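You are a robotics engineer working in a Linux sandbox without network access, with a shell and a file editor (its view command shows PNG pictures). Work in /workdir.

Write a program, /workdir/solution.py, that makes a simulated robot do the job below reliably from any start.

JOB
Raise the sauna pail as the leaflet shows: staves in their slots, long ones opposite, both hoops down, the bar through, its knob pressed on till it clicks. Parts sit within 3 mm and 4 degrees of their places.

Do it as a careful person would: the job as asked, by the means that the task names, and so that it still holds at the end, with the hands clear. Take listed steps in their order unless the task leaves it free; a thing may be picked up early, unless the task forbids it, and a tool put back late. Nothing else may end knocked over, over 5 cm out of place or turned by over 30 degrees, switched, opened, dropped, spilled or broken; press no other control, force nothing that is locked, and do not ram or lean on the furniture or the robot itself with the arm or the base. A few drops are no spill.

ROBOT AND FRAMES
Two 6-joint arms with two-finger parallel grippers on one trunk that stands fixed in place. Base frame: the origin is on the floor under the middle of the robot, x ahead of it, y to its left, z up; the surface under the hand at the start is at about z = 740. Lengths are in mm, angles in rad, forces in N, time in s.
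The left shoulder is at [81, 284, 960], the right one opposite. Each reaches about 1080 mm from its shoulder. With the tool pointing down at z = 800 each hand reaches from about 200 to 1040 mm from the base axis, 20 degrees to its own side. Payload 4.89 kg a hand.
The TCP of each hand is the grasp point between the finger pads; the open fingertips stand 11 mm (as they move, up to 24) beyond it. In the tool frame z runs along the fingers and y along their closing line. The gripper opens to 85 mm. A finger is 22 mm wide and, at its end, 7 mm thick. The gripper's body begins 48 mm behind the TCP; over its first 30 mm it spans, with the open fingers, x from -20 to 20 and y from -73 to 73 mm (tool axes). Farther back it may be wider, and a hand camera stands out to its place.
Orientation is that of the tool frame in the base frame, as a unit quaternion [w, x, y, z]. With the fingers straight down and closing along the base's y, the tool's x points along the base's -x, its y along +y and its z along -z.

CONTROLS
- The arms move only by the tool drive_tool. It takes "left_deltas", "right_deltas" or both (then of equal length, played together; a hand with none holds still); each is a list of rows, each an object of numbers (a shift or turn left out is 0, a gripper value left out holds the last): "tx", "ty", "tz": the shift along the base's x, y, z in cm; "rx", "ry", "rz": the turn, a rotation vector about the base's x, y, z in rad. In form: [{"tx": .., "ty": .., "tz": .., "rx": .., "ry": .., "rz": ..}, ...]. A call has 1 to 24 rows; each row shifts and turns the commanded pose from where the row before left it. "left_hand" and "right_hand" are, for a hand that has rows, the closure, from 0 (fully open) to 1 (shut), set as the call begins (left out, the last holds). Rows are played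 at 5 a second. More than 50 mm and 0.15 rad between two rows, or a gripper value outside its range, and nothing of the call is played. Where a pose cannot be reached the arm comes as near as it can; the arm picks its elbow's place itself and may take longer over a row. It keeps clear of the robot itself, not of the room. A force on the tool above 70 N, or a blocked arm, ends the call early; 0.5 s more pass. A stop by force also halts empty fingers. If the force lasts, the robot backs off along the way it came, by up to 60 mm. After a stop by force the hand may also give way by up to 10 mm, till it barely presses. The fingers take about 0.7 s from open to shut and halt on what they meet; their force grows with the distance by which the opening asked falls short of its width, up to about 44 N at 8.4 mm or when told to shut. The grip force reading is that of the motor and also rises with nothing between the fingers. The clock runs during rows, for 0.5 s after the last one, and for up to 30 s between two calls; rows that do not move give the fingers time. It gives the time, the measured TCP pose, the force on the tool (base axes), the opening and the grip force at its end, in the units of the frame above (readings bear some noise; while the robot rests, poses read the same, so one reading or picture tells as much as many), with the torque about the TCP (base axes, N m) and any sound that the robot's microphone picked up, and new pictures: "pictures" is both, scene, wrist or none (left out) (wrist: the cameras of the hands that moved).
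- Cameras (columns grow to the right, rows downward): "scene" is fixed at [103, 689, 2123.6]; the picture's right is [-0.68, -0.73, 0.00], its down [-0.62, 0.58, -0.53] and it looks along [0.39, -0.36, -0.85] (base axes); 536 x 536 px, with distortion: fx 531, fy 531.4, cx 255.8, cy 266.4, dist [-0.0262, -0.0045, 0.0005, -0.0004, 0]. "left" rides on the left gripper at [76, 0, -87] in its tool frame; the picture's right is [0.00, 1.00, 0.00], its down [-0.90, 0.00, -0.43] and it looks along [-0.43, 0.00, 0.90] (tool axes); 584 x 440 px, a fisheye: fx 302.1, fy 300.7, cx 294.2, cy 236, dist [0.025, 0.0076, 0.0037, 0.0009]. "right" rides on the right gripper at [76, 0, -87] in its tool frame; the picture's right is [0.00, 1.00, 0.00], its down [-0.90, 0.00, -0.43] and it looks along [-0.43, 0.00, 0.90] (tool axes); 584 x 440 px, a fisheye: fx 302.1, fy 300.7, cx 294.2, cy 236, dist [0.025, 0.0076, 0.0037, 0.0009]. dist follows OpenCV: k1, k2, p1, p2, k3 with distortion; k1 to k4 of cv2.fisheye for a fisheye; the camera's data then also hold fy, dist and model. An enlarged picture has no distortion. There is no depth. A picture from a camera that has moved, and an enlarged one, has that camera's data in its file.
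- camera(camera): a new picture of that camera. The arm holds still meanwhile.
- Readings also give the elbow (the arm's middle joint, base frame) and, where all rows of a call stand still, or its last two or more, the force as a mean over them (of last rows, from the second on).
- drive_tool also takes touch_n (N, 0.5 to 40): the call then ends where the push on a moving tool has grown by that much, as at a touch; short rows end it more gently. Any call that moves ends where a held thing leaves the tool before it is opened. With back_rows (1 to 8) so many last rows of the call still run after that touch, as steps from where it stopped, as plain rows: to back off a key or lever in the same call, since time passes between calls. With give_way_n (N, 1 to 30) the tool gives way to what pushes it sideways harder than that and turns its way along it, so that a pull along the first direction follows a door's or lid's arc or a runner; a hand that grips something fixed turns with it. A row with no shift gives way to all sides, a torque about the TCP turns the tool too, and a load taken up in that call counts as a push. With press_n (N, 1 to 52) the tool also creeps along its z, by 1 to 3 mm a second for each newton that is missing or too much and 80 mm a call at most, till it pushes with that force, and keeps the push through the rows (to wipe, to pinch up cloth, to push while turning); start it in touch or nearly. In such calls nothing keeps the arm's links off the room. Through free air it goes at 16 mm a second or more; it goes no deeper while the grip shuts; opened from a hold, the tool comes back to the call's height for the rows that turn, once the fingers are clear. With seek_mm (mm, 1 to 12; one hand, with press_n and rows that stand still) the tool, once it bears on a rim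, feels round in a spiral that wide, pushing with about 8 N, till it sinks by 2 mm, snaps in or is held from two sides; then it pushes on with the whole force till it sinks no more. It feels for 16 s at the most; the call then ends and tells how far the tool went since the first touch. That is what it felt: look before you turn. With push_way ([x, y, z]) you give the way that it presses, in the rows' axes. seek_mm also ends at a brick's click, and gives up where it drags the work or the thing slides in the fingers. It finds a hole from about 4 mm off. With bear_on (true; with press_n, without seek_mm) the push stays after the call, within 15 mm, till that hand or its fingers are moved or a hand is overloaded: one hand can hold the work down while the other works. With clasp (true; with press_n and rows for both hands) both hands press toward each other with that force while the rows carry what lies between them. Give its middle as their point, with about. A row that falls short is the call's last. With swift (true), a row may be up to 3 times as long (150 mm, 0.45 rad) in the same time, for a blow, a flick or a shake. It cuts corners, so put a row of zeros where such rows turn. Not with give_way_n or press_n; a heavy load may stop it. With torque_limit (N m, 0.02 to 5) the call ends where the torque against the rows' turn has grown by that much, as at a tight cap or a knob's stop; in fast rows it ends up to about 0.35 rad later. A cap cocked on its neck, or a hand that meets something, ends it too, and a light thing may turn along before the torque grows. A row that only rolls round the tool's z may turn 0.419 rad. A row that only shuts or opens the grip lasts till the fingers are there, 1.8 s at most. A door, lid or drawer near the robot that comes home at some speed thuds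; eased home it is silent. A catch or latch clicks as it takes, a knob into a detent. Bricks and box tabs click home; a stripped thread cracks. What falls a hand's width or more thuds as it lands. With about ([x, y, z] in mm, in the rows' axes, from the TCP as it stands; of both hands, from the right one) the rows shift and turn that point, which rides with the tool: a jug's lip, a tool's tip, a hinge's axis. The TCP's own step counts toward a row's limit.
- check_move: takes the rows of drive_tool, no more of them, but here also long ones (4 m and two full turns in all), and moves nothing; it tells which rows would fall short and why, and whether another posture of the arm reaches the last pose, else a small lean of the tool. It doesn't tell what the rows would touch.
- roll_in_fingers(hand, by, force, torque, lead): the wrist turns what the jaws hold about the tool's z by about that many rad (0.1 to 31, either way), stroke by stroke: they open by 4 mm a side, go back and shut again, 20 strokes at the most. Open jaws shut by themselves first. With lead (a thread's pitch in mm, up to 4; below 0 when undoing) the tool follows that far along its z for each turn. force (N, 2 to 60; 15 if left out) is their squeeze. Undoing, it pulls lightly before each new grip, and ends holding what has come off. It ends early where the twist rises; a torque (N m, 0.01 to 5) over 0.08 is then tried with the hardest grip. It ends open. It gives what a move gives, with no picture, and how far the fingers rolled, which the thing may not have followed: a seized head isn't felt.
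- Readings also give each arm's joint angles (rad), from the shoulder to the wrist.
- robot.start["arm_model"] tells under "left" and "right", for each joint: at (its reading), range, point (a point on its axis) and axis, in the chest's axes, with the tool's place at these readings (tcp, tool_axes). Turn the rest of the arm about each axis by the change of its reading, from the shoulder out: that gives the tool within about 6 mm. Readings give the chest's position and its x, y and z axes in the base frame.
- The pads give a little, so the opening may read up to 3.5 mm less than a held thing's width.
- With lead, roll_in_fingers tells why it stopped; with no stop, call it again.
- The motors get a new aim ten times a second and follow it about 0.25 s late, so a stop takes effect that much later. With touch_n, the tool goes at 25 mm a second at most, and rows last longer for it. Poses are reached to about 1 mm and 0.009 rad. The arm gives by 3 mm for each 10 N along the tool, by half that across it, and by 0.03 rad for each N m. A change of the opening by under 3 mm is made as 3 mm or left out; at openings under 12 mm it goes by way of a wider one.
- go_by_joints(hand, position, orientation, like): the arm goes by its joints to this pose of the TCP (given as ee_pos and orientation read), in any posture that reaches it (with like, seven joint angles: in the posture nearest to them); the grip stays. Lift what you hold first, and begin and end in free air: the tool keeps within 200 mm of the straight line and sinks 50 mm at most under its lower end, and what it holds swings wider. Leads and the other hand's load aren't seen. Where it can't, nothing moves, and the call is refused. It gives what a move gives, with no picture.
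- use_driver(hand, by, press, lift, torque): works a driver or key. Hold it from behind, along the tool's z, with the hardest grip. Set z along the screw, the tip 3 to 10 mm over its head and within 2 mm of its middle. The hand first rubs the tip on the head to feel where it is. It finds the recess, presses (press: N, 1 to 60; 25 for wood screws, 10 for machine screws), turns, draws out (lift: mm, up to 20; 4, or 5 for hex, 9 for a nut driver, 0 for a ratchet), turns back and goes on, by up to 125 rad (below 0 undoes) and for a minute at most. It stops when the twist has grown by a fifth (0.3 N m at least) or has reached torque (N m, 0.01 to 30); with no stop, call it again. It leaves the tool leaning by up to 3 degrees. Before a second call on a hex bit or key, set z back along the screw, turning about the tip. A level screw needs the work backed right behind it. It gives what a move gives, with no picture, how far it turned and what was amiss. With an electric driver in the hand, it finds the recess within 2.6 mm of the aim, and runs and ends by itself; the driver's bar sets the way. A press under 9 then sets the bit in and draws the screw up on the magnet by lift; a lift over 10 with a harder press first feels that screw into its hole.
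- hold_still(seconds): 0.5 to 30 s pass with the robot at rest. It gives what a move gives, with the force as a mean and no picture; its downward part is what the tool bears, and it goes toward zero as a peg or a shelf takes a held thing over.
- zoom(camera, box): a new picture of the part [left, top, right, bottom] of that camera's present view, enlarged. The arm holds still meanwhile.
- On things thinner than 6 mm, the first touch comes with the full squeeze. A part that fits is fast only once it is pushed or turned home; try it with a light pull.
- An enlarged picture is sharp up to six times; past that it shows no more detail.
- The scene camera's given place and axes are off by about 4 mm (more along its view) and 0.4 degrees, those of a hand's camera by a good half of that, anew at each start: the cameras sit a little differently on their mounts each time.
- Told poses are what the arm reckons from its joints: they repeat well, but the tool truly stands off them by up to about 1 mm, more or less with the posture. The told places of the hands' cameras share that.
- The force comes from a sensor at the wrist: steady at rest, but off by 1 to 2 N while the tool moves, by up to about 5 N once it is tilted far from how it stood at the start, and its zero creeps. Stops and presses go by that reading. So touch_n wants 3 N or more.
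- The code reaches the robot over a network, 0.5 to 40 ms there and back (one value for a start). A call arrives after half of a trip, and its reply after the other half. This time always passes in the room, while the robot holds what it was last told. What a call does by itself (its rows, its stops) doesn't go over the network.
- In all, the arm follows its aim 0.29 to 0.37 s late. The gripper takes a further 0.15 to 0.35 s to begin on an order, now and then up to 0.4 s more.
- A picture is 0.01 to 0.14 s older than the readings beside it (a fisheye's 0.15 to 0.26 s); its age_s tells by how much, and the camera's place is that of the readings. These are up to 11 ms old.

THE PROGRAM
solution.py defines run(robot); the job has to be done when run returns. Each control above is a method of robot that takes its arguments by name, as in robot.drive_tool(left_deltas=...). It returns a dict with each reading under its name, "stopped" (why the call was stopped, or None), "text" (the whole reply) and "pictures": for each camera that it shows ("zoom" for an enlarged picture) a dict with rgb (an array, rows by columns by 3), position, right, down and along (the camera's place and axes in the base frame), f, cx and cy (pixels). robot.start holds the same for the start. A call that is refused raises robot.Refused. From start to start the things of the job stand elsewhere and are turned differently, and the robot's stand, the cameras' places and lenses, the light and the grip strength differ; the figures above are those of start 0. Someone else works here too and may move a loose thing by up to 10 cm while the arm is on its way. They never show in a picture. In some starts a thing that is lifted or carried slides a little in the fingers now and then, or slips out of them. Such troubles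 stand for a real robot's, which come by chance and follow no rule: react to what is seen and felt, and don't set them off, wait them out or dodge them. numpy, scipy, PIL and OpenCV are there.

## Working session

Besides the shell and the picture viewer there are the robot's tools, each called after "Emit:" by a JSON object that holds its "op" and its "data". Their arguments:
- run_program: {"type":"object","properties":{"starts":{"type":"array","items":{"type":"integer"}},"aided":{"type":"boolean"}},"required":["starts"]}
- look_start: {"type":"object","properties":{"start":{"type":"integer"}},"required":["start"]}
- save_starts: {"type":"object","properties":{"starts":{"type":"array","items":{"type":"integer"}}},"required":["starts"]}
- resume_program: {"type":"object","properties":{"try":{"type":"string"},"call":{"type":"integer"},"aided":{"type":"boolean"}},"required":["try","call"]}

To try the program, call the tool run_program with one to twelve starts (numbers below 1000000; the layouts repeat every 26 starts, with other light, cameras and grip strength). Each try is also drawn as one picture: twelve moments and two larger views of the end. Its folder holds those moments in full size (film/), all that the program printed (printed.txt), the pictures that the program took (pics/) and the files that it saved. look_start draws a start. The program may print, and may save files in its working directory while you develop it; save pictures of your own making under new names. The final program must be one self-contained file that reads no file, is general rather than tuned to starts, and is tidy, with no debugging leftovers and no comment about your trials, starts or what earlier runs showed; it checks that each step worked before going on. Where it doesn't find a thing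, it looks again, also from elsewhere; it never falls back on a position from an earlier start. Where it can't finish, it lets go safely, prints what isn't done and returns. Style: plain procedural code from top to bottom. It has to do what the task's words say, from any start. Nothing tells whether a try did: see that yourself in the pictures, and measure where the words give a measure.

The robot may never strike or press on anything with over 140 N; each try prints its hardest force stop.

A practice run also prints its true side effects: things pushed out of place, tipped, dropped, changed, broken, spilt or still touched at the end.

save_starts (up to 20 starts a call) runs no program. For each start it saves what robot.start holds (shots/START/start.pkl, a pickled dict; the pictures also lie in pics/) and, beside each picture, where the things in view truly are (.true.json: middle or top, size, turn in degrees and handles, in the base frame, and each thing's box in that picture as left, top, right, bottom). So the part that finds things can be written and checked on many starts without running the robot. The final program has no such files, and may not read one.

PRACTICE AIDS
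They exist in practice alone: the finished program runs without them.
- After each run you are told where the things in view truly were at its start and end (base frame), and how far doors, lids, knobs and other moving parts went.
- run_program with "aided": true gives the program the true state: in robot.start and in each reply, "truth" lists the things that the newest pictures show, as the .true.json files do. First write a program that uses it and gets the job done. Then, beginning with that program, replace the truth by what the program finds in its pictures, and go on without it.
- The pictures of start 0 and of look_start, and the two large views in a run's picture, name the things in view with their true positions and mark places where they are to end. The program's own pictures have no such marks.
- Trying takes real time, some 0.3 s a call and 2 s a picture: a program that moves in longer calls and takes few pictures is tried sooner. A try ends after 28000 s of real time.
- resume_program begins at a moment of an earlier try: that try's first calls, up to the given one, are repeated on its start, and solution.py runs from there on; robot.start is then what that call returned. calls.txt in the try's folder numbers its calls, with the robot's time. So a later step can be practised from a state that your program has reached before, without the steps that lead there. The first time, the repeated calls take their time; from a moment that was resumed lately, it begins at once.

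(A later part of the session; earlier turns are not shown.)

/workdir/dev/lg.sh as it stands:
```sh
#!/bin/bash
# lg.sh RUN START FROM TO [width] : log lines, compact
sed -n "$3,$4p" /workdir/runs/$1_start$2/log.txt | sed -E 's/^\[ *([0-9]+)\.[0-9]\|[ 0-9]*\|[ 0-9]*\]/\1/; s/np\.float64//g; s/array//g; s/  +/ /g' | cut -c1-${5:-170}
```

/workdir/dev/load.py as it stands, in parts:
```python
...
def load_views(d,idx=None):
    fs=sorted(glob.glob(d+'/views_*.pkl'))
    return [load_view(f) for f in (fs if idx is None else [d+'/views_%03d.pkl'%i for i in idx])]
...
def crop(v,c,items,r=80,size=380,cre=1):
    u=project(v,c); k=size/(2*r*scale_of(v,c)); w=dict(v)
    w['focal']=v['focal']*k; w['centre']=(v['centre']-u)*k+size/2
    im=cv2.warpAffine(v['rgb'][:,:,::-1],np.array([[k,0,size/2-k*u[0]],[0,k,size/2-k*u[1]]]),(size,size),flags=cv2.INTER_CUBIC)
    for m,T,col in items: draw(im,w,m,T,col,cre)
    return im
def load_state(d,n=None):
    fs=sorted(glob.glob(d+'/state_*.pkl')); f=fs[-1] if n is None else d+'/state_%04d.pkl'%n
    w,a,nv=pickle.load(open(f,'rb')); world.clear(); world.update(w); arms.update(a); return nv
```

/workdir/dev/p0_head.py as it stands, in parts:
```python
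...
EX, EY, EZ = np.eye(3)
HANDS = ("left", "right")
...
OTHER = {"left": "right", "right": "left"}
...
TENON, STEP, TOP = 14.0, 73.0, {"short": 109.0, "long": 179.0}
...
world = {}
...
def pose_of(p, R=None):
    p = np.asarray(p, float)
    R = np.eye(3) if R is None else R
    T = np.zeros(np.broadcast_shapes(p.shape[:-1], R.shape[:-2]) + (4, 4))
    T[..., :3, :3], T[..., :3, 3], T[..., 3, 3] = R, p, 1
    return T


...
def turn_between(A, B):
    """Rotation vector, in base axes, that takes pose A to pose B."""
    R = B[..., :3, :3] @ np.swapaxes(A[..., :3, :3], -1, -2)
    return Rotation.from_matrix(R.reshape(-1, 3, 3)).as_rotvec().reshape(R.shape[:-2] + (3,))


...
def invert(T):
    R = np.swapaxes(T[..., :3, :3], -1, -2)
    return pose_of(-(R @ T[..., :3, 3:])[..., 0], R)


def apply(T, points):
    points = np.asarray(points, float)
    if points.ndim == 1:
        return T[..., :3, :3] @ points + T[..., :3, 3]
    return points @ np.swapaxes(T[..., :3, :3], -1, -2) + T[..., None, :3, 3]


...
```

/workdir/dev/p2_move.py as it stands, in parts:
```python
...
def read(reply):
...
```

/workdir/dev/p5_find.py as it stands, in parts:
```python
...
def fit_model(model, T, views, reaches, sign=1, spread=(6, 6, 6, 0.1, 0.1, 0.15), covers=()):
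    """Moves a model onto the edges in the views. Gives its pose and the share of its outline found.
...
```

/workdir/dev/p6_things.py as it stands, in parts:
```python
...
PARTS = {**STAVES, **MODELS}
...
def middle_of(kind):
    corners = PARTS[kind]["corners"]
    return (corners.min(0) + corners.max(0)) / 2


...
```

View /workdir/runs/018_start33/film.png

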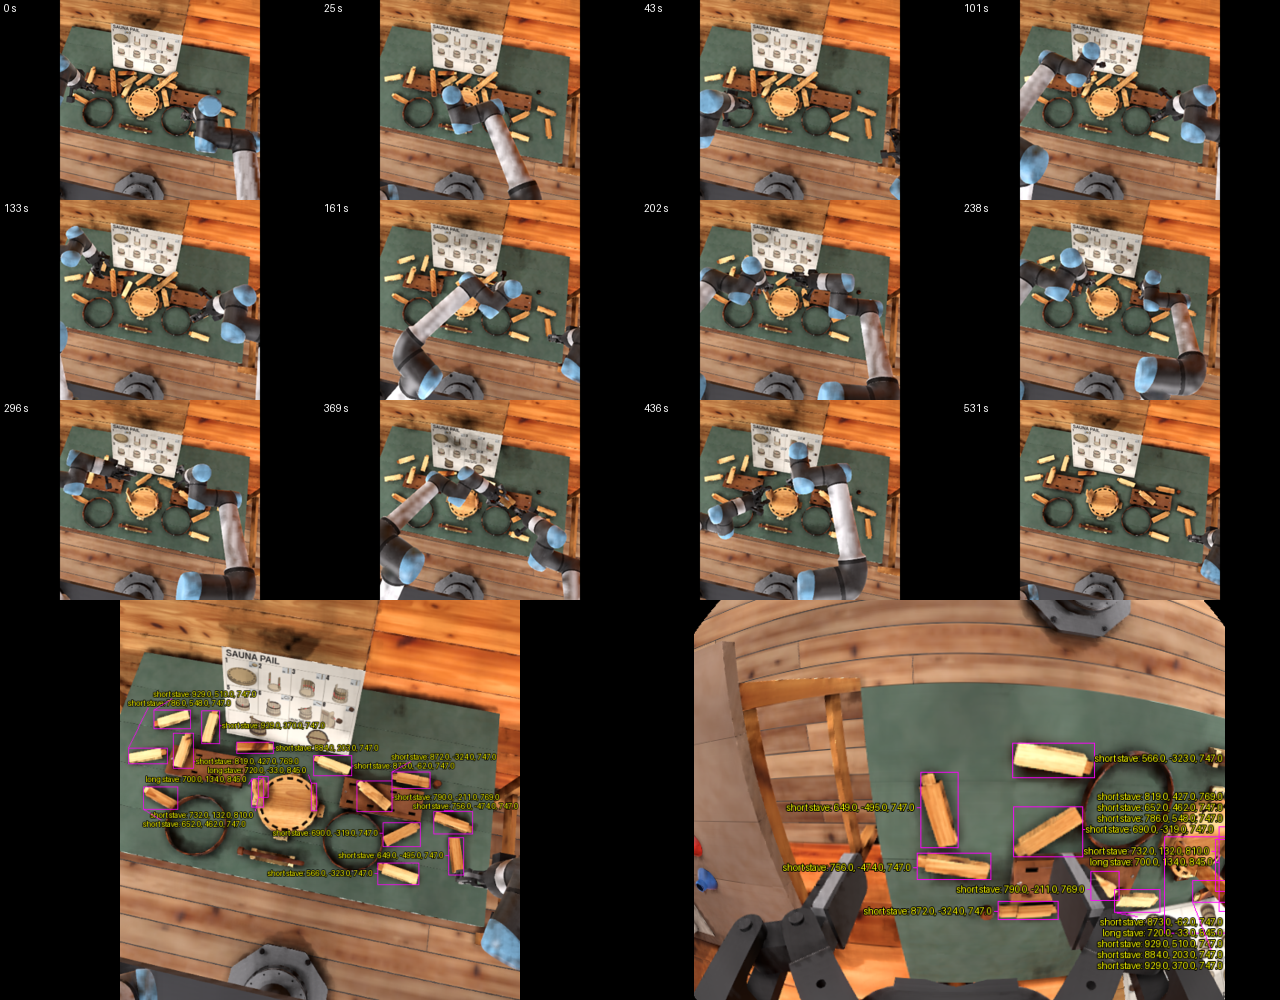

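```bash
cd /workdir && cat > dev/seats.py <<'EOF'
import sys,re,glob,numpy as np
num=lambda s:[float(x) for x in re.findall(r'-?\d+\.?\d*',s)]
rows=[]
for run in sys.argv[1:]:
  for d in sorted(glob.glob('/workdir/runs/'+run+'_start*')):
    held=None
    for l in open(d+'/log.txt'):
        l=l[19:]
        m=re.match(r' *held (\w+) (\w+) views (\d+) (short|long) ([\d.]+) \[(.*?)\] \[(.*?)\] w ([\d.]+)',l)
        if m and m[1]==m[2]: held=m; first=True; pushes=0
        if ' push ' in l: pushes=pushes+1 if held else 0
        m=re.match(r' *seat (\d+) \((.*?)\) lag \[(.*?)\] at \[(.*?)\]',l)
        if m and first:
            first=False
            at=num(m[4]); rows.append((d.split('/')[-1],int(m[1]),held[1][0],held[3],held[4][0],float(held[5]),num(held[6]),num(held[7]),at,pushes))
print(len(rows),'fail',sum(r[8][2]>=4 for r in rows))
for r in rows:
    if r[8][2]>=4 or r[9]: print(*r)
ok=np.array([r[7] for r in rows if r[8][2]<4 and not r[9]]); print('ok rot mean/std',ok.mean(0),ok.std(0),np.percentile(np.abs(ok[:,2]),[50,75,90,100]))
EOF
python3 dev/seats.py 018 012 | cut -c1-150
```

```text
197 fail 40
018_start26 3 l 67 s 0.42 [0.44, -0.81, 1.06] [-1.34, 0.33, 1.9] [0.06, -0.44, 0.81] 1
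018_start26 13 l 87 s 0.72 [0.99, -2.56, 0.53] [-1.77, 0.21, -0.56] [0.05, 0.81, 15.14] 0
018_start26 15 r 130 s 0.73 [0.43, -4.24, -0.84] [-0.11, 0.32, -1.91] [0.29, 0.19, 14.18] 0
018_start26 5 r 150 s 0.77 [0.86, 0.15, 1.17] [0.03, -0.3, 2.56] [-0.17, -0.73, -0.95] 3
018_start26 6 l 160 s 0.74 [-0.41, 0.91, -0.27] [0.83, 0.86, -0.88] [-0.36, -0.13, 1.32] 1
018_start26 11 l 183 s 0.78 [0.65, 1.0, -0.14] [0.19, 0.1, -1.09] [-0.63, 0.66, 14.67] 0
018_start27 13 r 133 s 0.71 [0.51, -0.03, -2.03] [-0.07, 0.47, -1.92] [0.67, 0.6, 2.19] 3
018_start27 14 r 143 s 0.73 [0.72, -1.76, -1.13] [-0.92, 0.01, -3.34] [0.07, -0.15, 13.53] 0
018_start27 14 r 145 s 0.75 [-0.1, 0.44, 0.35] [0.0, -0.04, 0.64] [-0.1, 0.0, 13.7] 0
018_start27 14 r 147 s 0.72 [0.29, -0.96, -0.23] [0.98, -0.05, -0.3] [-0.77, -0.07, 13.42] 0
018_start27 14 r 149 s 0.76 [-0.45, -0.64, 0.37] [0.21, 0.3, 0.07] [-0.14, -0.05, 13.66] 0
018_start27 14 r 151 s 0.79 [-0.18, -0.78, 0.29] [-0.27, 0.42, 0.9] [1.0, 0.32, -1.21] 2
018_start27 5 l 183 s 0.79 [-0.28, 0.71, -0.58] [1.39, 0.12, -0.95] [-0.4, 0.49, 14.98] 0
018_start29 3 l 81 s 0.7 [-0.07, -0.12, 0.1] [-0.18, 0.31, 2.11] [-0.01, -0.12, 0.27] 1
018_start29 13 r 91 s 0.72 [-0.11, -0.04, -1.2] [0.05, 0.6, -1.68] [-1.22, 0.36, -0.65] 1
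018_start29 1 l 111 s 0.67 [-4.34, -2.99, 2.17] [-4.16, -2.72, -176.24] [35.98, 50.76, 87.98] 0
018_start29 1 l 113 s 0.75 [-0.89, -1.46, -1.0] [-1.4, 3.28, -1.09] [0.04, -0.28, -1.0] 2
018_start29 15 r 133 s 0.73 [-1.19, 0.39, 0.51] [0.07, 1.28, -0.06] [0.03, -0.18, 14.84] 0
018_start29 0 r 143 s 0.75 [0.16, -0.33, -0.48] [0.3, 0.52, -1.37] [0.57, -0.26, 13.71] 0
018_start29 5 l 153 s 0.75 [-0.44, 1.0, -0.01] [0.57, 0.78, -1.67] [-0.72, 0.06, 0.9] 3
018_start29 8 l 213 s 0.76 [1.35, 1.26, 0.45] [0.57, -0.57, -2.61] [0.33, 1.1, 11.12] 3
018_start29 8 l 215 s 0.74 [-0.32, 0.4, 0.27] [0.24, 0.34, -0.52] [-0.03, 0.67, 11.11] 3
018_start31 1 l 166 s 0.57 [-0.86, 0.28, -0.23] [-0.68, 4.45, -179.65] [0.61, -0.75, 14.85] 0
018_start31 1 l 168 s 0.8 [-1.86, -1.2, -0.2] [-0.55, -3.12, -179.71] [30.94, 49.59, 87.13] 0
018_start31 1 l 170 s 0.65 [-0.34, -0.93, -1.2] [0.57, 0.01, 0.85] [0.48, -0.83, 13.58] 0
018_start31 15 l 180 s 0.79 [1.23, 0.56, 0.18] [0.25, -0.12, 1.36] [0.55, -0.36, -1.01] 3
018_start31 0 r 190 s 0.78 [0.6, 0.07, 0.62] [-0.13, 0.24, -1.47] [0.37, -0.14, -0.86] 3
018_start31 7 l 220 s 0.74 [1.16, -1.77, -0.44] [-1.47, -0.64, -0.56] [-0.77, 0.06, 15.05] 0
018_start31 11 l 230 s 0.8 [1.42, -0.91, 1.55] [-0.09, -0.01, -2.21] [0.89, 0.54, -0.52] 1
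018_start31 10 l 240 s 0.76 [0.96, -0.04, 1.23] [-0.03, -0.02, -1.93] [0.6, 0.73, 0.06] 1
018_start31 8 l 260 s 0.78 [1.35, 0.7, -0.32] [0.21, -0.33, -2.35] [0.28, 0.47, -0.69] 3
018_start33 13 r 85 s 0.74 [1.05, -0.86, -0.93] [-0.18, 0.12, -3.1] [0.12, 1.62, 8.87] 3
018_start34 4 l 47 l 0.75 [3.73, -0.16, 0.03] [0.11, -1.11, -2.16] [-0.34, 0.06, -0.92] 2
018_start34 13 r 77 s 0.73 [0.43, 0.38, -0.92] [0.23, 0.22, -2.37] [0.7, 0.27, -1.58] 1
018_start34 1 l 97 s 0.79 [0.37, 0.41, 0.19] [-0.14, 0.38, 1.33] [0.16, 0.04, -0.57] 1
018_start34 7 r 167 s 0.82 [1.4, -0.47, 0.65] [-0.22, -0.18, 1.53] [0.66, -0.13, 0.11] 1
018_start36 13 r 117 s 0.74 [0.67, 0.84, 0.95] [0.97, -0.15, -3.27] [0.61, 0.14, -0.6] 2
012_start19 3 l 71 s 0.7 [0.63, -1.02, -0.32] [-0.54, 0.22, 2.36] [0.5, -0.48, 10.7] 0
012_start19 2 l 80 s 0.75 [0.46, -0.78, -0.41] [-0.06, 0.33, 1.87] [0.17, 0.06, 8.9] 0
012_start19 11 l 156 s 0.8 [1.26, -0.22, 0.36] [0.02, -0.03, -2.22] [0.42, -0.02, 10.78] 0
012_start2 3 l 85 s 0.77 [1.69, -0.17, 0.13] [1.04, -0.4, 2.18] [-0.65, -0.34, 13.76] 0
012_start2 3 l 93 s 0.78 [0.66, -0.88, -0.25] [-0.44, 0.29, 1.26] [0.02, 0.39, 9.97] 0
012_start2 0 r 125 s 0.79 [1.52, -0.4, 0.15] [0.24, -0.28, -1.85] [0.22, 0.02, 9.23] 0
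012_start2 5 l 133 s 0.5 [1.82, -1.3, 1.26] [-1.42, -0.31, 0.99] [0.58, 0.12, 15.13] 0
012_start23 4 r 47 l 0.71 [3.21, 1.87, 2.36] [-0.24, -0.85, 0.27] [-0.41, -0.09, 16.2] 0
012_start23 0 l 114 s 0.79 [0.78, -0.24, 0.22] [-0.01, -0.24, 2.54] [0.76, -0.26, 11.82] 0
012_start23 0 l 116 s 0.78 [-0.86, 0.7, 0.24] [0.96, 0.53, -1.08] [-0.33, 0.65, 10.26] 0
012_start23 6 l 136 s 0.69 [0.94, -1.25, -0.57] [0.18, 0.44, -2.18] [0.3, -0.64, 11.1] 0
012_start9 13 r 65 s 0.69 [0.97, 0.06, -1.18] [0.11, 0.5, -2.94] [0.42, 0.51, 10.96] 0
012_start9 13 r 67 s 0.63 [0.01, -1.78, 0.68] [-1.27, -0.14, 1.43] [0.69, -0.48, 11.23] 0
012_start9 13 r 69 s 0.65 [-0.31, -1.2, 0.28] [-0.46, -0.19, 0.36] [0.04, 0.39, 14.13] 0
012_start9 14 r 77 s 0.76 [0.93, 0.02, -0.83] [0.66, 0.18, -2.52] [0.03, 0.44, 11.05] 0
012_start9 14 r 79 s 0.76 [-0.24, -0.24, 0.04] [0.03, -0.11, 0.49] [0.07, 0.7, 13.84] 0
012_start9 15 r 113 s 0.74 [0.51, -0.78, -0.24] [0.1, 0.34, -2.43] [0.1, -0.59, 11.17] 0
012_start9 15 r 115 s 0.76 [-0.08, -0.59, 0.28] [-0.45, 0.1, 0.37] [0.16, -0.97, 10.98] 0
012_start9 15 r 117 s 0.76 [-0.36, -0.41, 0.41] [-0.43, -0.05, 0.22] [-0.46, 0.15, 9.97] 0
012_start9 15 r 119 s 0.76 [0.36, -2.39, 0.24] [-1.35, -0.02, -0.31] [0.24, -0.08, 10.83] 0
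012_start9 15 r 121 s 0.76 [0.06, -1.87, 0.26] [-1.19, 0.01, -0.64] [0.28, -0.04, 14.07] 0
012_start9 15 r 123 s 0.77 [0.02, -0.9, 0.36] [-0.7, -0.25, 0.9] [0.54, 1.08, 14.41] 0
ok rot mean/std [-0.10231884  0.07623188  0.09202899] [0.83305035 0.60392941 1.01111229] [0.68   1.1925 1.656  2.75  ]
```

```bash
cd /workdir && grep -h " stands " runs/018_start27/log.txt | cut -c20-140; echo; cat > /tmp/s.py <<'EOF'
import re,glob,numpy as np
R=[]
for d in sorted(glob.glob('/workdir/runs/018_start*')):
    for l in open(d+'/log.txt'):
        m=re.search(r'stands (\d+) views (\d+) (.*)',l)
        if m: R.append((d[-2:],int(m[1]),int(m[2]),eval(m[3])))
g=np.array([[f[0] for f in r[3]] for r in R]); o=np.array([[f[1] for f in r[3]] for r in R])
print(len(R),np.percentile(g,[0,5,25,50],axis=0)); print(o.mean(0),o.std(0))
for r in R:
    if r[3][0][0]<0.6 or np.abs(r[3][0][1]).max()>2: print(r)
EOF
python3 /tmp/s.py
```

```text
   stands 4 views 75 [(0.86, [-0.1, -0.6, 0.1]), (0.83, [-0.1, -0.6, -1.1]), (0.93, [0.1, -0.9, -0.0])]
   stands 12 views 85 [(0.86, [-0.5, 0.3, -0.3]), (0.79, [-0.5, -0.2, -0.7]), (0.94, [-1.5, 0.1, 0.3])]
   stands 3 views 95 [(0.61, [-0.4, -0.4, -1.4]), (0.68, [-0.3, -0.6, 0.3]), (0.71, [0.6, 0.5, -0.8])]
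   stands 2 views 105 [(0.73, [-0.4, -1.8, -0.3]), (0.74, [-0.5, -1.6, 0.3]), (0.71, [-0.4, -1.7, -0.3])]
   stands 1 views 125 [(0.82, [0.1, -1.3, -0.5]), (0.81, [0.0, -0.5, 0.7]), (0.85, [-1.3, -0.7, 0.7])]
   stands 13 views 135 [(0.68, [0.9, 0.6, -0.4]), (0.56, [0.8, 0.4, 0.5]), (0.77, [-0.8, 0.1, 1.1])]
   stands 14 views 153 [(0.82, [0.9, 0.2, -0.4]), (0.81, [0.9, 0.5, 0.1]), (0.87, [-0.2, -0.1, 0.4])]
   stands 15 views 163 [(0.88, [0.8, -0.2, -0.2]), (0.78, [0.8, 0.1, 0.2]), (0.97, [-0.4, 0.1, 0.9])]
   stands 0 views 175 [(0.8, [0.5, 0.1, -0.4]), (0.78, [0.5, 0.2, 0.1]), (0.85, [-0.4, 0.0, 0.4])]
   stands 5 views 185 [(0.83, [-1.3, -0.4, 0.5]), (0.79, [-1.2, -0.2, 0.5]), (0.87, [-1.0, -0.7, 0.3])]
   stands 6 views 195 [(0.73, [0.1, -0.8, -0.3]), (0.65, [-0.0, 1.3, 2.2]), (0.87, [-0.4, -0.5, 0.2])]
   stands 7 views 208 [(0.76, [0.3, -0.2, -1.1]), (0.78, [0.3, -0.6, -0.5]), (0.76, [1.3, 0.4, -0.2])]
   stands 11 views 218 [(0.89, [0.2, -0.5, -0.7]), (0.86, [0.2, -0.7, -0.4]), (0.91, [0.4, -0.6, -0.7])]
   stands 10 views 230 [(0.82, [0.2, -0.3, -0.6]), (0.89, [0.2, -0.9, 0.6]), (0.83, [1.2, -0.6, -0.1])]
   stands 9 views 240 [(0.79, [-0.2, -0.5, -1.3]), (0.75, [-0.3, -0.5, 0.7]), (0.86, [1.4, -1.5, -0.3])]
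   stands 8 views 250 [(0.76, [-0.3, -0.2, -1.2]), (0.76, [-0.3, -0.7, 1.3]), (0.58, [0.7, -0.1, -0.5])]

106 [[0.59   0.38   0.    ]
 [0.6225 0.5325 0.6025]
 [0.75   0.74   0.7625]
 [0.81   0.79   0.85  ]]
[[-0.12924528  0.0754717  -0.38962264]
 [-0.14433962 -0.01132075 -0.03867925]
 [-0.09716981 -0.04716981  0.10566038]] [[0.4823228  0.63406614 0.71992259]
 [0.4768371  0.73295998 0.68852738]
 [1.13057487 0.68407871 0.64087649]]
('26', 13, 89, [(0.59, [0.9, -1.7, -1.0]), (0.38, [0.4, -1.6, -0.5]), (0.73, [0.7, -1.5, -1.1])])
('31', 1, 172, [(0.8, [-0.7, 2.2, 0.0]), (0.77, [-0.7, 1.0, -0.4]), (0.84, [-1.3, 2.1, 0.5])])
```

```bash
cd /workdir && cat dev/env.py dev/load.py dev/sv.py; sed -n 1,72p dev/p5_find.py
```

```text
for f in ('p0_head','p1_kin','p2_move','p3_cam','p4_fit','load'): exec(open(f'/workdir/dev/{f}.py').read())
import os,time
for f in ('p5_find','p6_things','p7_plan','p8_stave','p9_rest'):
    if os.path.exists(f'/workdir/dev/{f}.py'): exec(open(f'/workdir/dev/{f}.py').read())
VERB=[True]
def trace(*a):
    if VERB[0]: print(*a)
world['mount']={}
for h in HANDS: arms[h]={'root':np.array([60,420*SIDE[h],960.]),'load':np.zeros((0,4)),'width':85.}
import glob, pickle, json, sys
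sys.path.insert(0,'/workdir/dev')
from mont import mont
np.set_printoptions(precision=2, suppress=True, linewidth=220)
def load_view(f):
    v=pickle.load(open(f,'rb')); v['rgb']=cv2.imdecode(v['rgb'],1); 
    if 'hidden' in v:
        a=dict(arms); arms.update({h:dict(arms[h],**v['arms'][h]) for h in HANDS}); v['arms at']=arm_depths(v); arms.update(a)
    else: v['arms at']=cv2.imdecode(v['arms at'],0)
    v['hidden']=(v['arms at']<255).astype(np.uint8); return v
def load_views(d,idx=None):
    fs=sorted(glob.glob(d+'/views_*.pkl'))
    return [load_view(f) for f in (fs if idx is None else [d+'/views_%03d.pkl'%i for i in idx])]
def truth(s):
    T={}
    for c in ('scene','left','right'):
        for t in json.load(open(f'/workdir/shots/{s%26}/pics/000_{c}.true.json'))['things']: T[tuple(t['centre'])]=t
    return list(T.values())
def shown(v,mask=True):
    im=v['rgb'][:,:,::-1].copy()
    if mask: cv2.drawContours(im,cv2.findContours(v['hidden'],cv2.RETR_LIST,cv2.CHAIN_APPROX_SIMPLE)[0],-1,(255,0,255),1)
    return im
SV=[0,1,2,4,7,9,14,15,19,23]
def load_run(s,calib=True):
    d=f'/workdir/runs/010_start{s}'; w,tags=pickle.load(open(d+'/world.pkl','rb')); V=load_views(d)
    world.clear(); world.update(w); world['mount']={}
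    if calib and os.path.exists(d+'/calib.pkl'): world.update(pickle.load(open(d+'/calib.pkl','rb')))
    return V,tags
def ortho(V,low,high,z,step,T=None,best=False):
    P=level_grid(low,high,z,step)
    if T is not None: P=apply(T,P.reshape(-1,3)).reshape(P.shape)
    acc=np.zeros(P.shape,np.float32); W=np.zeros(P.shape[:2],np.float32)
    for v in V:
        uv=project(v,P); c=camera_pose(v); ok=in_picture(v,uv)&(sample(v['hidden'],uv)==0)&((P-c[:3,3])@c[:3,2]>30)
        w=ok*(unit(c[:3,3]-P)[...,2]**(200 if best else 4)+1e-30)
        acc+=w[...,None]*sample(v['rgb'],uv); W+=w
    return (acc/(W[...,None]+1e-37))[::-1,::-1,::-1].astype(np.uint8).copy()
def ticks(im,low,high,step,every=20):
    for x in range(int(np.ceil(low[0]/every))*every,int(high[0]),every):
        r=im.shape[0]-1-int(round((x-low[0])/step)); cv2.putText(im,str(x),(0,r+4),0,.35,(255,255,255))
        for y in range(int(np.ceil(low[1]/every))*every,int(high[1]),every):
            c=im.shape[1]-1-int(round((y-low[1])/step)); cv2.circle(im,(c,r),1,(255,255,0),-1); cv2.putText(im,str(y),(c-10,10),0,.35,(255,255,255))
    return im
def draw(im,v,model,T,col,cre=0):
    p,t,w,rim=visible_edges(model,T,camera_pose(v)[:3,3],cre)
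    for a,b in zip(project(v,p-2*t),project(v,p+2*t)): cv2.line(im,tuple(np.clip(a*16,-1e5,1e5).astype(int)),tuple(np.clip(b*16,-1e5,1e5).astype(int)),col,1,cv2.LINE_AA,4)
def tiles(V,tags):
    G={}
    for v,g in zip(V,tags):
        if g[0]=='survey': G.setdefault(g[1:3],(g[3],[]))[1].append(v)
    return list(G.values())
def crop(v,c,items,r=80,size=380,cre=1):
    u=project(v,c); k=size/(2*r*scale_of(v,c)); w=dict(v)
    w['focal']=v['focal']*k; w['centre']=(v['centre']-u)*k+size/2
    im=cv2.warpAffine(v['rgb'][:,:,::-1],np.array([[k,0,size/2-k*u[0]],[0,k,size/2-k*u[1]]]),(size,size),flags=cv2.INTER_CUBIC)
    for m,T,col in items: draw(im,w,m,T,col,cre)
    return im
def load_state(d,n=None):
    fs=sorted(glob.glob(d+'/state_*.pkl')); f=fs[-1] if n is None else d+'/state_%04d.pkl'%n
    w,a,nv=pickle.load(open(f,'rb')); world.clear(); world.update(w); arms.update(a); return nv
# sv.py rundir out cols size idx...   montage of saved views
import sys,pickle,cv2,numpy as np
d,out,cols,size=sys.argv[1],sys.argv[2],int(sys.argv[3]),int(sys.argv[4])
ims=[]
for i in sys.argv[5:]:
    v=pickle.load(open(f'{d}/views_{int(i):03d}.pkl','rb')); im=cv2.imdecode(v['rgb'],1)[:,:,::-1].copy(); h=cv2.imdecode(v['hidden'],0) if 'hidden' in v else (cv2.imdecode(v['arms at'],0)<255).astype(np.uint8)
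    cv2.drawContours(im,cv2.findContours(h,cv2.RETR_LIST,cv2.CHAIN_APPROX_SIMPLE)[0],-1,(255,0,255),1)
    k=size/max(im.shape[:2]); im=cv2.resize(im,None,fx=k,fy=k,interpolation=cv2.INTER_AREA); c=np.zeros((size,size,3),np.uint8); c[:im.shape[0],:im.shape[1]]=im[:size,:size]
    cv2.putText(c,i+v['camera'][0],(4,16),0,.6,(0,255,255),2); ims.append(c)
while len(ims)%cols: ims.append(0*ims[0])
cv2.imwrite(out,np.vstack([np.hstack(ims[k:k+cols]) for k in range(0,len(ims),cols)]))
# ---------------------------------------------------------------- models of the parts
def solid(pieces, spacing):
    """A body of convex pieces, each given by its corners: its planes and points along its edges."""
    planes = [np.unique(ConvexHull(corners).equations.round(4), axis=0) for corners in pieces]
    edges = []
    for corners, faces in zip(pieces, planes):
        on = np.abs(corners @ faces[:, :3].T + faces[:, 3]) < 0.05
        for a, b in itertools.combinations(range(len(faces)), 2):
            ends = corners[on[:, a] & on[:, b]]
            if len(ends) == 2:
                points, tangents = outline(ends, spacing, closed=False)
                share = length(ends[1] - ends[0]) / len(points) / spacing
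                edges += [(p, t, faces[[a, b], :3], share) for p, t in zip(points, tangents)]
    points, tangents, normals, shares = map(np.array, zip(*edges))
    beside = points[:, None] + 0.3 * normals - 0.05 * unit(normals[:, ::-1] - normals)
    buried = np.any([(beside @ faces[:, :3].T + faces[:, 3] < 0.01).all(2).any(1) for faces in planes], 0)
    return {"planes": planes, "corners": np.concatenate(pieces), "points": points[~buried],
            "tangents": tangents[~buried], "normals": normals[~buried], "shares": shares[~buried]}


def stave_section(radius, z):
    """Corners of a stave's cross-section where its outer face has this radius."""
    outer = [(radius - SLOT_RADIUS, 0, z)]
    outer += [(0.9813 * radius - SLOT_RADIUS, side * (0.1953 * radius - 0.27), z) for side in (-1, 1)]
    return outer + [(-7, side * 14.77, z) for side in (-1, 1)]


def stave_model(top, spacing):
    tenon = [(a * x, b * y, z) for x, y, z in ((4, 9.75, 0), (4, 9.75, 2.5 - TENON), (2.5, 8.25, -TENON))
             for a in (-1, 1) for b in (-1, 1)]
    lower = stave_section(91, 0) + stave_section(91, STEP)
    upper = stave_section(88, STEP) + stave_section(88, top - 8)[:3] + stave_section(83, top)
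    model = solid([np.array(piece, float) for piece in (tenon, lower, upper)], spacing)
    model["shares"] *= np.where(np.abs(model["tangents"][:, 2]) < 0.9, 2, 1) * np.where(model["points"][:, 2] < 0, 1.5, 1)
    return model


def depth_in(model, T, points):
    """How deep points lie inside the model at pose T; negative outside."""
    local = apply(invert(T), points)
    return np.max([-(local @ faces[:, :3].T + faces[:, 3]).max(-1) for faces in model["planes"]], 0)


def blocked(model, points, ways, margin=0.0):
    """Which rays, from points along ways in the model's frame, come within the margin of it."""
    hit = np.zeros(len(points), bool)
    for faces in model["planes"]:
        rate = ways @ faces[:, :3].T + 1e-9
        t = (margin - points @ faces[:, :3].T - faces[:, 3]) / rate
        hit |= np.where(rate < 0, t, 0).max(1) < np.where(rate > 0, t, np.inf).min(1)
    return hit


def visible_edges(model, T, eye, creases=0.0):
    """Points, tangents and weights of the edges seen from eye, and which are on the outline.

    The tangents run so that the body lies towards the normals that edge_hits gives.
    """
    sight = unit(apply(invert(T), eye) - model["points"])
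    facing = (model["normals"] * sight[:, None]).sum(2)
    rim = facing.min(1) <= 0
    sharp = (facing.min(1) > 0.2) & ((model["normals"][:, 0] * model["normals"][:, 1]).sum(1) < 0.9)
    k = np.flatnonzero((facing.max(1) > 0) & (rim | (sharp & (creases > 0))))
    outward = unit(model["normals"][k].sum(1))
    clear = ~blocked(model, model["points"][k] + 0.3 * outward, sight[k])
    k, outward = k[clear], outward[clear]
    tangents = model["tangents"][k]
    across = np.cross(sight[k], tangents)
    tangents = tangents * np.sign((across * outward).sum(1))[:, None]
    weights = model["shares"][k] * length(across) * np.where(rim[k], 1, creases)
    return apply(T, model["points"][k]), tangents @ T[:3, :3].T, weights, rim[k]
```

```bash
cd /workdir && cat > /tmp/v.py <<'EOF'
exec(open('/workdir/dev/env.py').read())
ims=[]
for s,n in ((26,87),(26,130),(26,183),(27,183),(31,220),(29,133)):
    d=f'runs/018_start{s}'; load_state(d); V=load_views(d,[n,n+1]); h=V[0]['camera']
    V[1]["told"]=pose_of((world["bases"][h]-world["bases"][OTHER[h]])[:3,3])@V[1]["told"]
    held=V[0]['held'][h]; T=V[0]['arms'][h]['pose']@held['grip']; k=held['kind']
    F,g=fit_model(PARTS[k],T,V,(5,3,1.8,1.0),0.5,(6,6,6,.1,.1,.15))
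    print(s,n,g,(invert(T)@F)[:3,3])
    for v in V: ims.append(crop(v,apply(T,middle_of(k)),[(PARTS[k],F,(0,255,0))],r=75,size=330))
cv2.imwrite('tmp/a.png',np.vstack([np.hstack(ims[i:i+4]) for i in range(0,12,4)]))
EOF
python3 /tmp/v.py
```

```text
26 87 0.7159474362836054 [ 0.99 -2.56  0.53]
26 130 0.7282412190547904 [ 0.43 -4.24 -0.84]
26 183 0.7764682882882089 [ 0.65  1.   -0.14]
27 183 0.7897016261447891 [-0.28  0.71 -0.58]
31 220 0.7364755920102269 [ 1.16 -1.77 -0.44]
29 133 0.7260655597171551 [-1.19  0.39  0.51]
```

View /workdir/tmp/a.png

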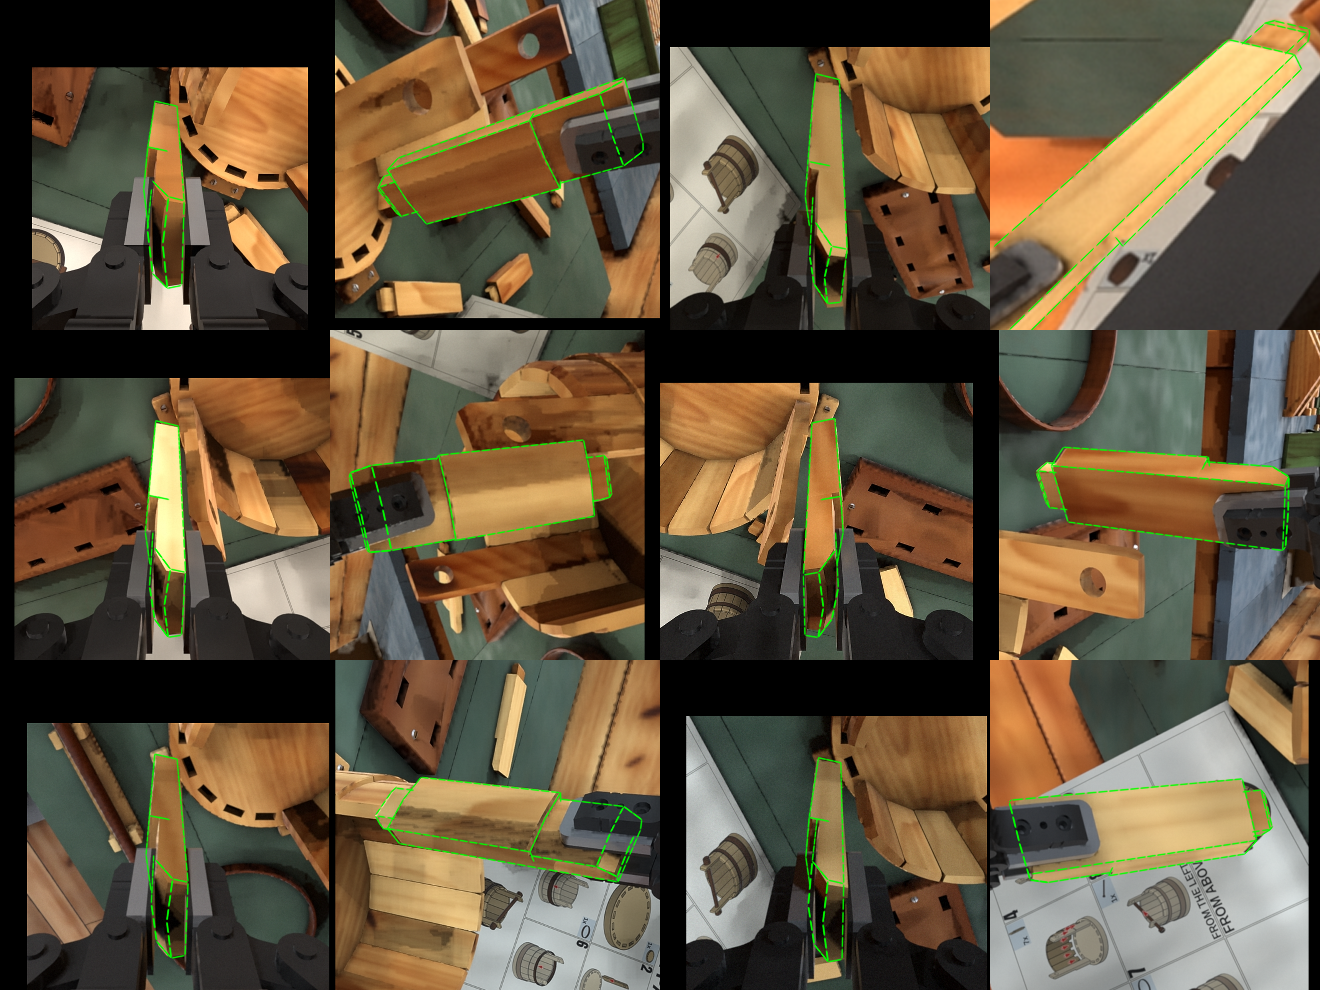

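```bash
cd /workdir && dev/lg.sh 018 27 172 310 130 | grep "seat\|held\|push\|TEXT\|stands" | head -50; echo; dev/lg.sh 018 29 195 215 130 | grep -v trim;
```

```text
678 held left right views 141 short 0.83 [-2.36 0.67 1.12] [-0.11 0.65 3.72] w 34.8
692 held right right views 143 short 0.73 [ 0.72 -1.76 -1.13] [-0.92 0.01 -3.34] w 10.5
699 seat 14 (0, 0) lag [0. 0. 0.] at [ 0.07 -0.15 13.53] force [ 0.28 -0.42 1.1 ] 10.5
702 seat 14 (0, 2) lag [0. 0. 0.] at [-0.51 2.11 13.53] force [-0.28 -0.57 1.9 ] 10.5
707 seat 14 (0, -2) lag [-0.67 0.04 0. ] at [-0.13 -1.79 13.35] force [ 0.21 -0.07 1.7 ] 10.5
711 seat 14 (-1.8, 0) lag [1.28 0.88 0. ] at [-1.86 0.56 13.54] force [ 0.22 -0.92 1.3 ] 10.5
714 seat 14 (1.8, 0) lag [0. 0. 0.] at [ 1.81 0.27 13.23] force [ 0.36 -0.78 1.2 ] 10.5
721 held right right views 145 short 0.75 [-0.1 0.44 0.35] [ 0. -0.04 0.64] w 10.5
728 seat 14 (0, 0) lag [0. 0. 0.] at [-0.1 0. 13.7] force [ 0.5 -0.78 1.2 ] 10.5
732 seat 14 (0, 2) lag [0. 0. 0.] at [ 0.12 1.83 13.68] force [-0.14 -0.57 1.4 ] 10.5
735 seat 14 (0, -2) lag [0. 0. 0.] at [-0.22 -1.49 13.38] force [-0.07 0.07 0.6 ] 10.5
738 seat 14 (-1.8, 0) lag [0. 0. 0.] at [-1.36 -0.38 13.69] force [ 0.36 -0.78 1.9 ] 10.5
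743 push 12.0 [ 1.54 -0.14 10.88] [-0.49 -0.78 0.9 ]
744 push 18.0 [ 1.54 0. 10.88] [ 0. -0.71 1.8 ]
745 push 25.0 [ 1.8 0.14 10.79] [-0.21 -1.21 2.1 ]
747 seat 14 (1.8, 0) lag [ 0.23 -0.51 0. ] at [ 1.63 0.64 10.68] force [ 0.21 -0.92 3.7 ] 10.5
754 held right right views 147 short 0.72 [ 0.29 -0.96 -0.23] [ 0.98 -0.05 -0.3 ] w 10.5
764 seat 14 (0, 0) lag [-0.21 1.39 0. ] at [-0.77 -0.07 13.42] force [-0.49 -1.21 1.8 ] 10.5
768 seat 14 (0, 2) lag [0. 0. 0.] at [-0.09 2.48 13.18] force [ 0.15 -0.85 0.9 ] 10.5
771 seat 14 (0, -2) lag [0. 0. 0.] at [-0.63 -1.22 13.47] force [ 0.01 -1.27 1.6 ] 10.5
775 seat 14 (-1.8, 0) lag [0.66 1.07 0. ] at [-1.64 0.47 13.51] force [ 0.07 -0.35 0.3 ] 10.5
779 push 12.0 [ 1.66 -0.34 10.78] [-0.63 -1.21 0.7 ]
781 push 18.0 [ 1.85 -0.41 10.79] [-0.21 -0.64 1. ]
782 push 25.0 [ 1.86 -0.38 10.79] [ 0.29 -0.71 1.3 ]
784 seat 14 (1.8, 0) lag [-0.5 -0.07 0. ] at [ 2.1 -0.1 10.4] force [ 0. -0.85 1. ] 10.5
791 held right right views 149 short 0.76 [-0.45 -0.64 0.37] [0.21 0.3 0.07] w 10.5
798 seat 14 (0, 0) lag [0. 0. 0.] at [-0.14 -0.05 13.66] force [ 0.29 -0.57 1.2 ] 10.5
804 seat 14 (0, 2) lag [-0.08 0.25 0. ] at [ 0.23 1.98 13.82] force [ 0.14 -0.71 0.8 ] 10.5
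811 seat 14 (0, -2) lag [0.08 0.3 0. ] at [-0.57 -1.6 13.59] force [ 0.28 -0.28 1.7 ] 10.5
817 seat 14 (-1.8, 0) lag [0.63 0.65 0. ] at [-2.21 0.18 13.5 ] force [ 0.07 -0.5 0.8 ] 10.5
822 push 12.0 [ 1.53 -0.41 10.77] [-0.7 -0.71 1.8 ]
823 push 18.0 [ 1.9 -0.2 10.67] [ 0. -0.71 1.2 ]
824 push 25.0 [ 1.83 0.03 10.67] [-0.07 -0.92 1.2 ]
826 seat 14 (1.8, 0) lag [-0.48 -0.36 0. ] at [ 1.7 0.35 10.68] force [ 0.29 -1.13 2.8 ] 10.5
833 held right right views 151 short 0.79 [-0.18 -0.78 0.29] [-0.27 0.42 0.9 ] w 10.5
841 push 12.0 [0.76 0.07 9.09] [ 1.28 -0.27 -2.6 ]
843 push 18.0 [0.63 0.13 4.19] [ 1.27 -1.7 10.6 ]
844 seat 14 (0, 0) lag [-0.39 0.9 0. ] at [ 1. 0.32 -1.21] force [ 0.92 -3.62 19.2 ] 10.5
849 stands 14 views 153 [(0.82, [0.9, 0.2, -0.4]), (0.81, [0.9, 0.5, 0.1]), (0.87, [-0.2, -0.1, 0.4])]
870 held left right views 159 short 0.83 [ 1.78 -0.86 0.68] [-0.43 -0.75 -2.34] w 33.9
885 held right right views 161 short 0.74 [-0.35 -0. -0.31] [ 0.1 0.52 -0.47] w 10.5
894 seat 15 (0, 0) lag [ 0.39 -0.56 0. ] at [ 0.68 -0.17 -0.59] force [ 0.49 -1.42 1. ] 10.5
898 stands 15 views 163 [(0.88, [0.8, -0.2, -0.2]), (0.78, [0.8, 0.1, 0.2]), (0.97, [-0.4, 0.1, 0.9])]
929 held right left views 169 short 0.64 [-0.03 0.84 1.87] [ 1.93 -0.46 1.2 ] w 34.8
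932 held right left views 171 short 0.77 [ 0.53 -0.39 0.05] [-2.13 -0.3 1.77] w 34.8

541 TEXT ['left hand out of reach, approached as far as the arm can: row 1 (row 1: joint 6 at its end (1 is at the shoulder); shor
542 TEXT ['left hand out of reach, approached as far as the arm can: row 1 (row 1: joint 6 at its end (1 is at the shoulder); shor
543 TEXT ['left hand out of reach, approached as far as the arm can: row 1 (row 1: joint 6 at its end (1 is at the shoulder); shor
544 TEXT ['left hand out of reach, approached as far as the arm can: row 1 (row 1: joint 6 at its end (1 is at the shoulder); shor
544 seat 1 (1.8, 0) lag [ -2.27 -121.7 0. ] at [25.39 50.91 78.55] force [ 1.09 -0.24 -1.3 ] 10.5
545 TEXT ['left hand out of reach, approached as far as the arm can: row 1 (row 1: joint 6 at its end (1 is at the shoulder); shor
546 TEXT ['left hand out of reach, approached as far as the arm can: row 1 (row 1: joint 6 at its end (1 is at the shoulder); shor
547 TEXT ['left hand out of reach, approached as far as the arm can: row 1 (row 1: joint 6 at its end (1 is at the shoulder); shor
548 TROUBLE the tenon didn't find its slot
558 held left left views 113 short 0.75 [-0.89 -1.46 -1. ] [-1.4 3.28 -1.09] w 10.5
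567 touched left left 14.8 [ 0.8 -0.3 0.9]
567 push 12.0 [-0.23 0.32 10.81] [ 0.62 -0.58 0.9 ]
568 touched left left 13.2 [ 0.3 -0.1 -2.8]
568 push 18.0 [-0.18 0.21 9.3 ] [ 0.24 -0.21 -2.8 ]
569 seat 1 (0, 0) lag [-0.5 -0.99 0. ] at [ 0.04 -0.28 -1. ] force [0.33 0.3 6.5 ] 10.5
574 stands 1 views 115 [(0.82, [-0.2, 0.0, -0.5]), (0.67, [-0.3, -0.5, 0.1]), (0.94, [-1.3, -0.3, 0.5])]
574 === slot 14 short calls 413
582 look right [ 829.64 -470.43] views 117 left 10 [('s', 829.0, -470.0, 748.0, 0.86), ('s', 911.0, -376.0, 748.0, 0.77)]
```

```bash
cd /workdir && cat > /tmp/v.py <<'EOF'
exec(open('/workdir/dev/env.py').read())
import re
R=[]
for d in sorted(glob.glob('runs/018_start*')):
    load_state(d); prev=''
    for l in open(d+'/log.txt'):
        m=re.search(r'held (\w+) (\w+) views (\d+) (short|long)',l)
        if m and m[1]==m[2] and 'taken' in prev:
            n=int(m[3]); V=load_views(d,[n,n+1]); h=V[0]['camera']
            V[1]["told"]=pose_of((world["bases"][h]-world["bases"][OTHER[h]])[:3,3])@V[1]["told"]
            held=V[0]['held'][h]; T=V[0]['arms'][h]['pose']@held['grip']; k=held['kind']
            out=[]
            for vs,sp in ((V,(6,6,6,.1,.1,.15)),(V[:1],(3,2,2,.02,.03,.001)),(V[1:],(0.01,6,6,.1,.001,.001))):
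                F,g=fit_model(PARTS[k],T,vs,(4,2.5,1.8,1.0),0.5,sp); D=invert(T)@F
                out.append(np.concatenate([apply(D,-14*EZ)+14*EZ,apply(D,(TOP[k]-15)*EZ)-(TOP[k]-15)*EZ,np.degrees(turn_between(np.eye(4),D)),[g]]))
            R.append((d[-2:],n,h,k,np.array(out),np.sign(held['grip'][1,0])))
        if re.search('held|taken|pick',l): prev=l
pickle.dump(R,open('tmp/heldfits.pkl','wb'))
for k in ('short','long'):
  for h in HANDS:
   for s in (1,-1):
    A=np.array([r[4] for r in R if r[3]==k and r[2]==h and r[5]==s])
    if len(A): 
        print(k,h,s,len(A))
        for i in range(3): print('   ',np.median(A[:,i],0),1.48*np.median(np.abs(A[:,i]-np.median(A[:,i],0)),0))
EOF
python3 /tmp/v.py
```

```text
short left 1 27
    [ 0.23 -0.16  0.16  0.59  0.03  0.16 -0.17  0.31  0.29  0.76] [0.78 1.01 1.18 0.54 0.79 1.18 0.28 0.58 1.45 0.05]
    [ 0.07 -0.81  0.4   0.56 -0.29  0.4  -0.15  0.25  0.    0.69] [0.94 0.94 1.2  0.7  0.84 1.23 0.47 0.44 0.   0.06]
    [-0.   -0.    0.53  0.   -0.15  0.53 -0.05  0.    0.    0.8 ] [0.01 0.55 1.13 0.01 0.63 1.13 0.27 0.01 0.   0.04]
short left -1 19
    [ 0.64 -0.09  0.2   0.81  0.37  0.2  -0.28  0.08 -0.75  0.76] [0.81 0.8  0.81 0.6  0.7  0.81 0.7  0.46 1.11 0.05]
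    [-0.3   0.77  0.81  0.98  0.03  0.8   0.18  0.79 -0.    0.69] [1.04 0.77 1.04 0.45 0.52 1.01 0.6  0.56 0.   0.05]
    [ 0.   -0.3  -0.34 -0.    0.24 -0.35 -0.2  -0.    0.    0.81] [0.01 0.81 1.15 0.01 0.4  1.15 0.52 0.01 0.   0.04]
short right 1 22
    [ 0.7  -0.49  0.64  0.74  0.22  0.6  -0.29 -0.    1.12  0.77] [0.74 0.49 0.43 0.43 0.85 0.42 0.41 0.37 0.51 0.03]
    [ 0.11 -0.89  0.25  0.89 -0.03  0.22 -0.46  0.49  0.    0.69] [0.44 0.78 1.11 0.57 0.73 1.14 0.57 0.48 0.   0.03]
    [ 0.   -0.17  0.27 -0.    0.24  0.27 -0.17 -0.   -0.    0.82] [0.   0.9  0.94 0.   1.08 0.95 0.28 0.   0.   0.04]
short right -1 24
    [ 0.03 -0.08 -0.32  1.   -0.09 -0.34  0.09  0.47 -1.23  0.74] [0.65 0.67 0.8  0.29 0.64 0.79 0.32 0.41 1.21 0.03]
    [ 0.19  0.63  0.6   0.3   0.36  0.59 -0.04  0.07 -0.    0.73] [0.41 0.91 0.79 0.59 0.56 0.79 0.24 0.38 0.   0.04]
    [ 0.   -0.15 -0.04 -0.   -0.2  -0.07  0.04 -0.   -0.    0.79] [0.01 0.59 0.65 0.01 0.68 0.65 0.29 0.01 0.   0.05]
long left 1 6
    [ 3.35  0.07 -0.35  0.14 -0.48 -0.38  0.1  -1.05 -0.35  0.79] [0.15 0.79 0.7  0.26 0.34 0.7  0.27 0.1  0.99 0.04]
    [ 3.4   1.15 -0.27  0.27 -0.24 -0.31  0.5  -1.06  0.    0.75] [0.43 0.55 0.21 0.53 0.08 0.23 0.07 0.13 0.01 0.04]
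    [ 0.06  1.08  1.26 -0.05 -0.42  1.22  0.55 -0.04 -0.    0.76] [0.01 1.08 2.05 0.01 0.6  2.   0.43 0.01 0.   0.05]
long left -1 4
    [ 3.5   0.76  0.26  0.75  0.18  0.22  0.08 -0.78 -1.04  0.77] [0.5  0.68 0.86 0.45 0.23 0.88 0.25 0.23 0.69 0.01]
    [ 2.21  1.27  0.35  0.7   1.02  0.34 -0.19 -0.38 -0.    0.76] [1.58 0.31 0.67 0.93 1.5  0.66 0.09 0.54 0.   0.09]
    [ 0.05  2.49 -2.61 -0.04  0.78 -2.61  0.38 -0.03 -0.    0.71] [0.   1.34 0.51 0.   0.56 0.55 0.35 0.   0.   0.02]
long right 1 3
    [ 3.57 -0.45  1.    0.85  1.65  0.98 -0.55 -0.83  1.15  0.78] [0.01 0.33 0.02 0.18 0.08 0.   0.32 0.   0.03 0.  ]
    [ 3.48 -1.25  1.9   0.31 -0.93  1.88 -0.11 -1.06  0.01  0.8 ] [0.19 1.14 0.36 0.65 0.21 0.32 0.8  0.15 0.   0.02]
    [ 0.03 -2.68 -2.25 -0.02  1.08 -2.28 -1.07 -0.02  0.01  0.74] [0.   0.29 0.07 0.   0.33 0.08 0.21 0.   0.   0.02]
long right -1 5
    [ 3.44 -0.2   0.04  0.54 -0.31  0.03  0.14 -0.82 -0.88  0.83] [0.42 0.43 0.67 0.36 0.11 0.68 0.13 0.29 0.6  0.01]
    [ 3.71 -0.02  0.82  0.33 -0.06  0.8  -0.06 -0.97 -0.    0.78] [0.6  0.15 0.08 0.57 0.46 0.08 0.2  0.06 0.   0.02]
    [ 0.03 -0.89  2.92 -0.03 -0.35  2.92 -0.01 -0.02  0.    0.81] [0.02 0.37 1.24 0.02 0.23 1.24 0.24 0.01 0.   0.04]
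```

```bash
cd /workdir && grep -n "held" runs/018_start31/log.txt | grep "views 16[0-9]\|views 170" | cut -c24-150; grep -n "held" runs/018_start29/log.txt | grep "views 109\|views 11[0-3]"| cut -c24-150; python3 dev/sv.py runs/018_start31 tmp/a.png 4 300 164 165 166 167; python3 dev/sv.py runs/018_start29 tmp/b.png 4 300 109 110 111 112;  python3 dev/sv.py runs/018_start26 tmp/c.png 4 300 65 66 67 68; python3 -c "
import cv2,numpy as np
cv2.imwrite('tmp/a.png',np.vstack([cv2.imread('tmp/%s.png'%k) for k in 'abc']))"
```

```text
held right left views 164 short 0.87 [ 1.02  0.71 -0.21] [-0.36  0.13 -1.18] w 33.9
held left left views 166 short 0.57 [-0.86  0.28 -0.23] [  -0.68    4.45 -179.65] w 10.5
held left left views 168 short 0.8 [-1.86 -1.2  -0.2 ] [  -0.55   -3.12 -179.71] w 10.5
held left left views 170 short 0.65 [-0.34 -0.93 -1.2 ] [0.57 0.01 0.85] w 10.5
held right left views 109 short 0.63 [ 5.12 -1.24 -1.78] [ -3.82   0.97 175.19] w 32.5
held left left views 111 short 0.67 [-4.34 -2.99  2.17] [  -4.16   -2.72 -176.24] w 10.5
held left left views 113 short 0.75 [-0.89 -1.46 -1.  ] [-1.4   3.28 -1.09] w 10.5
```

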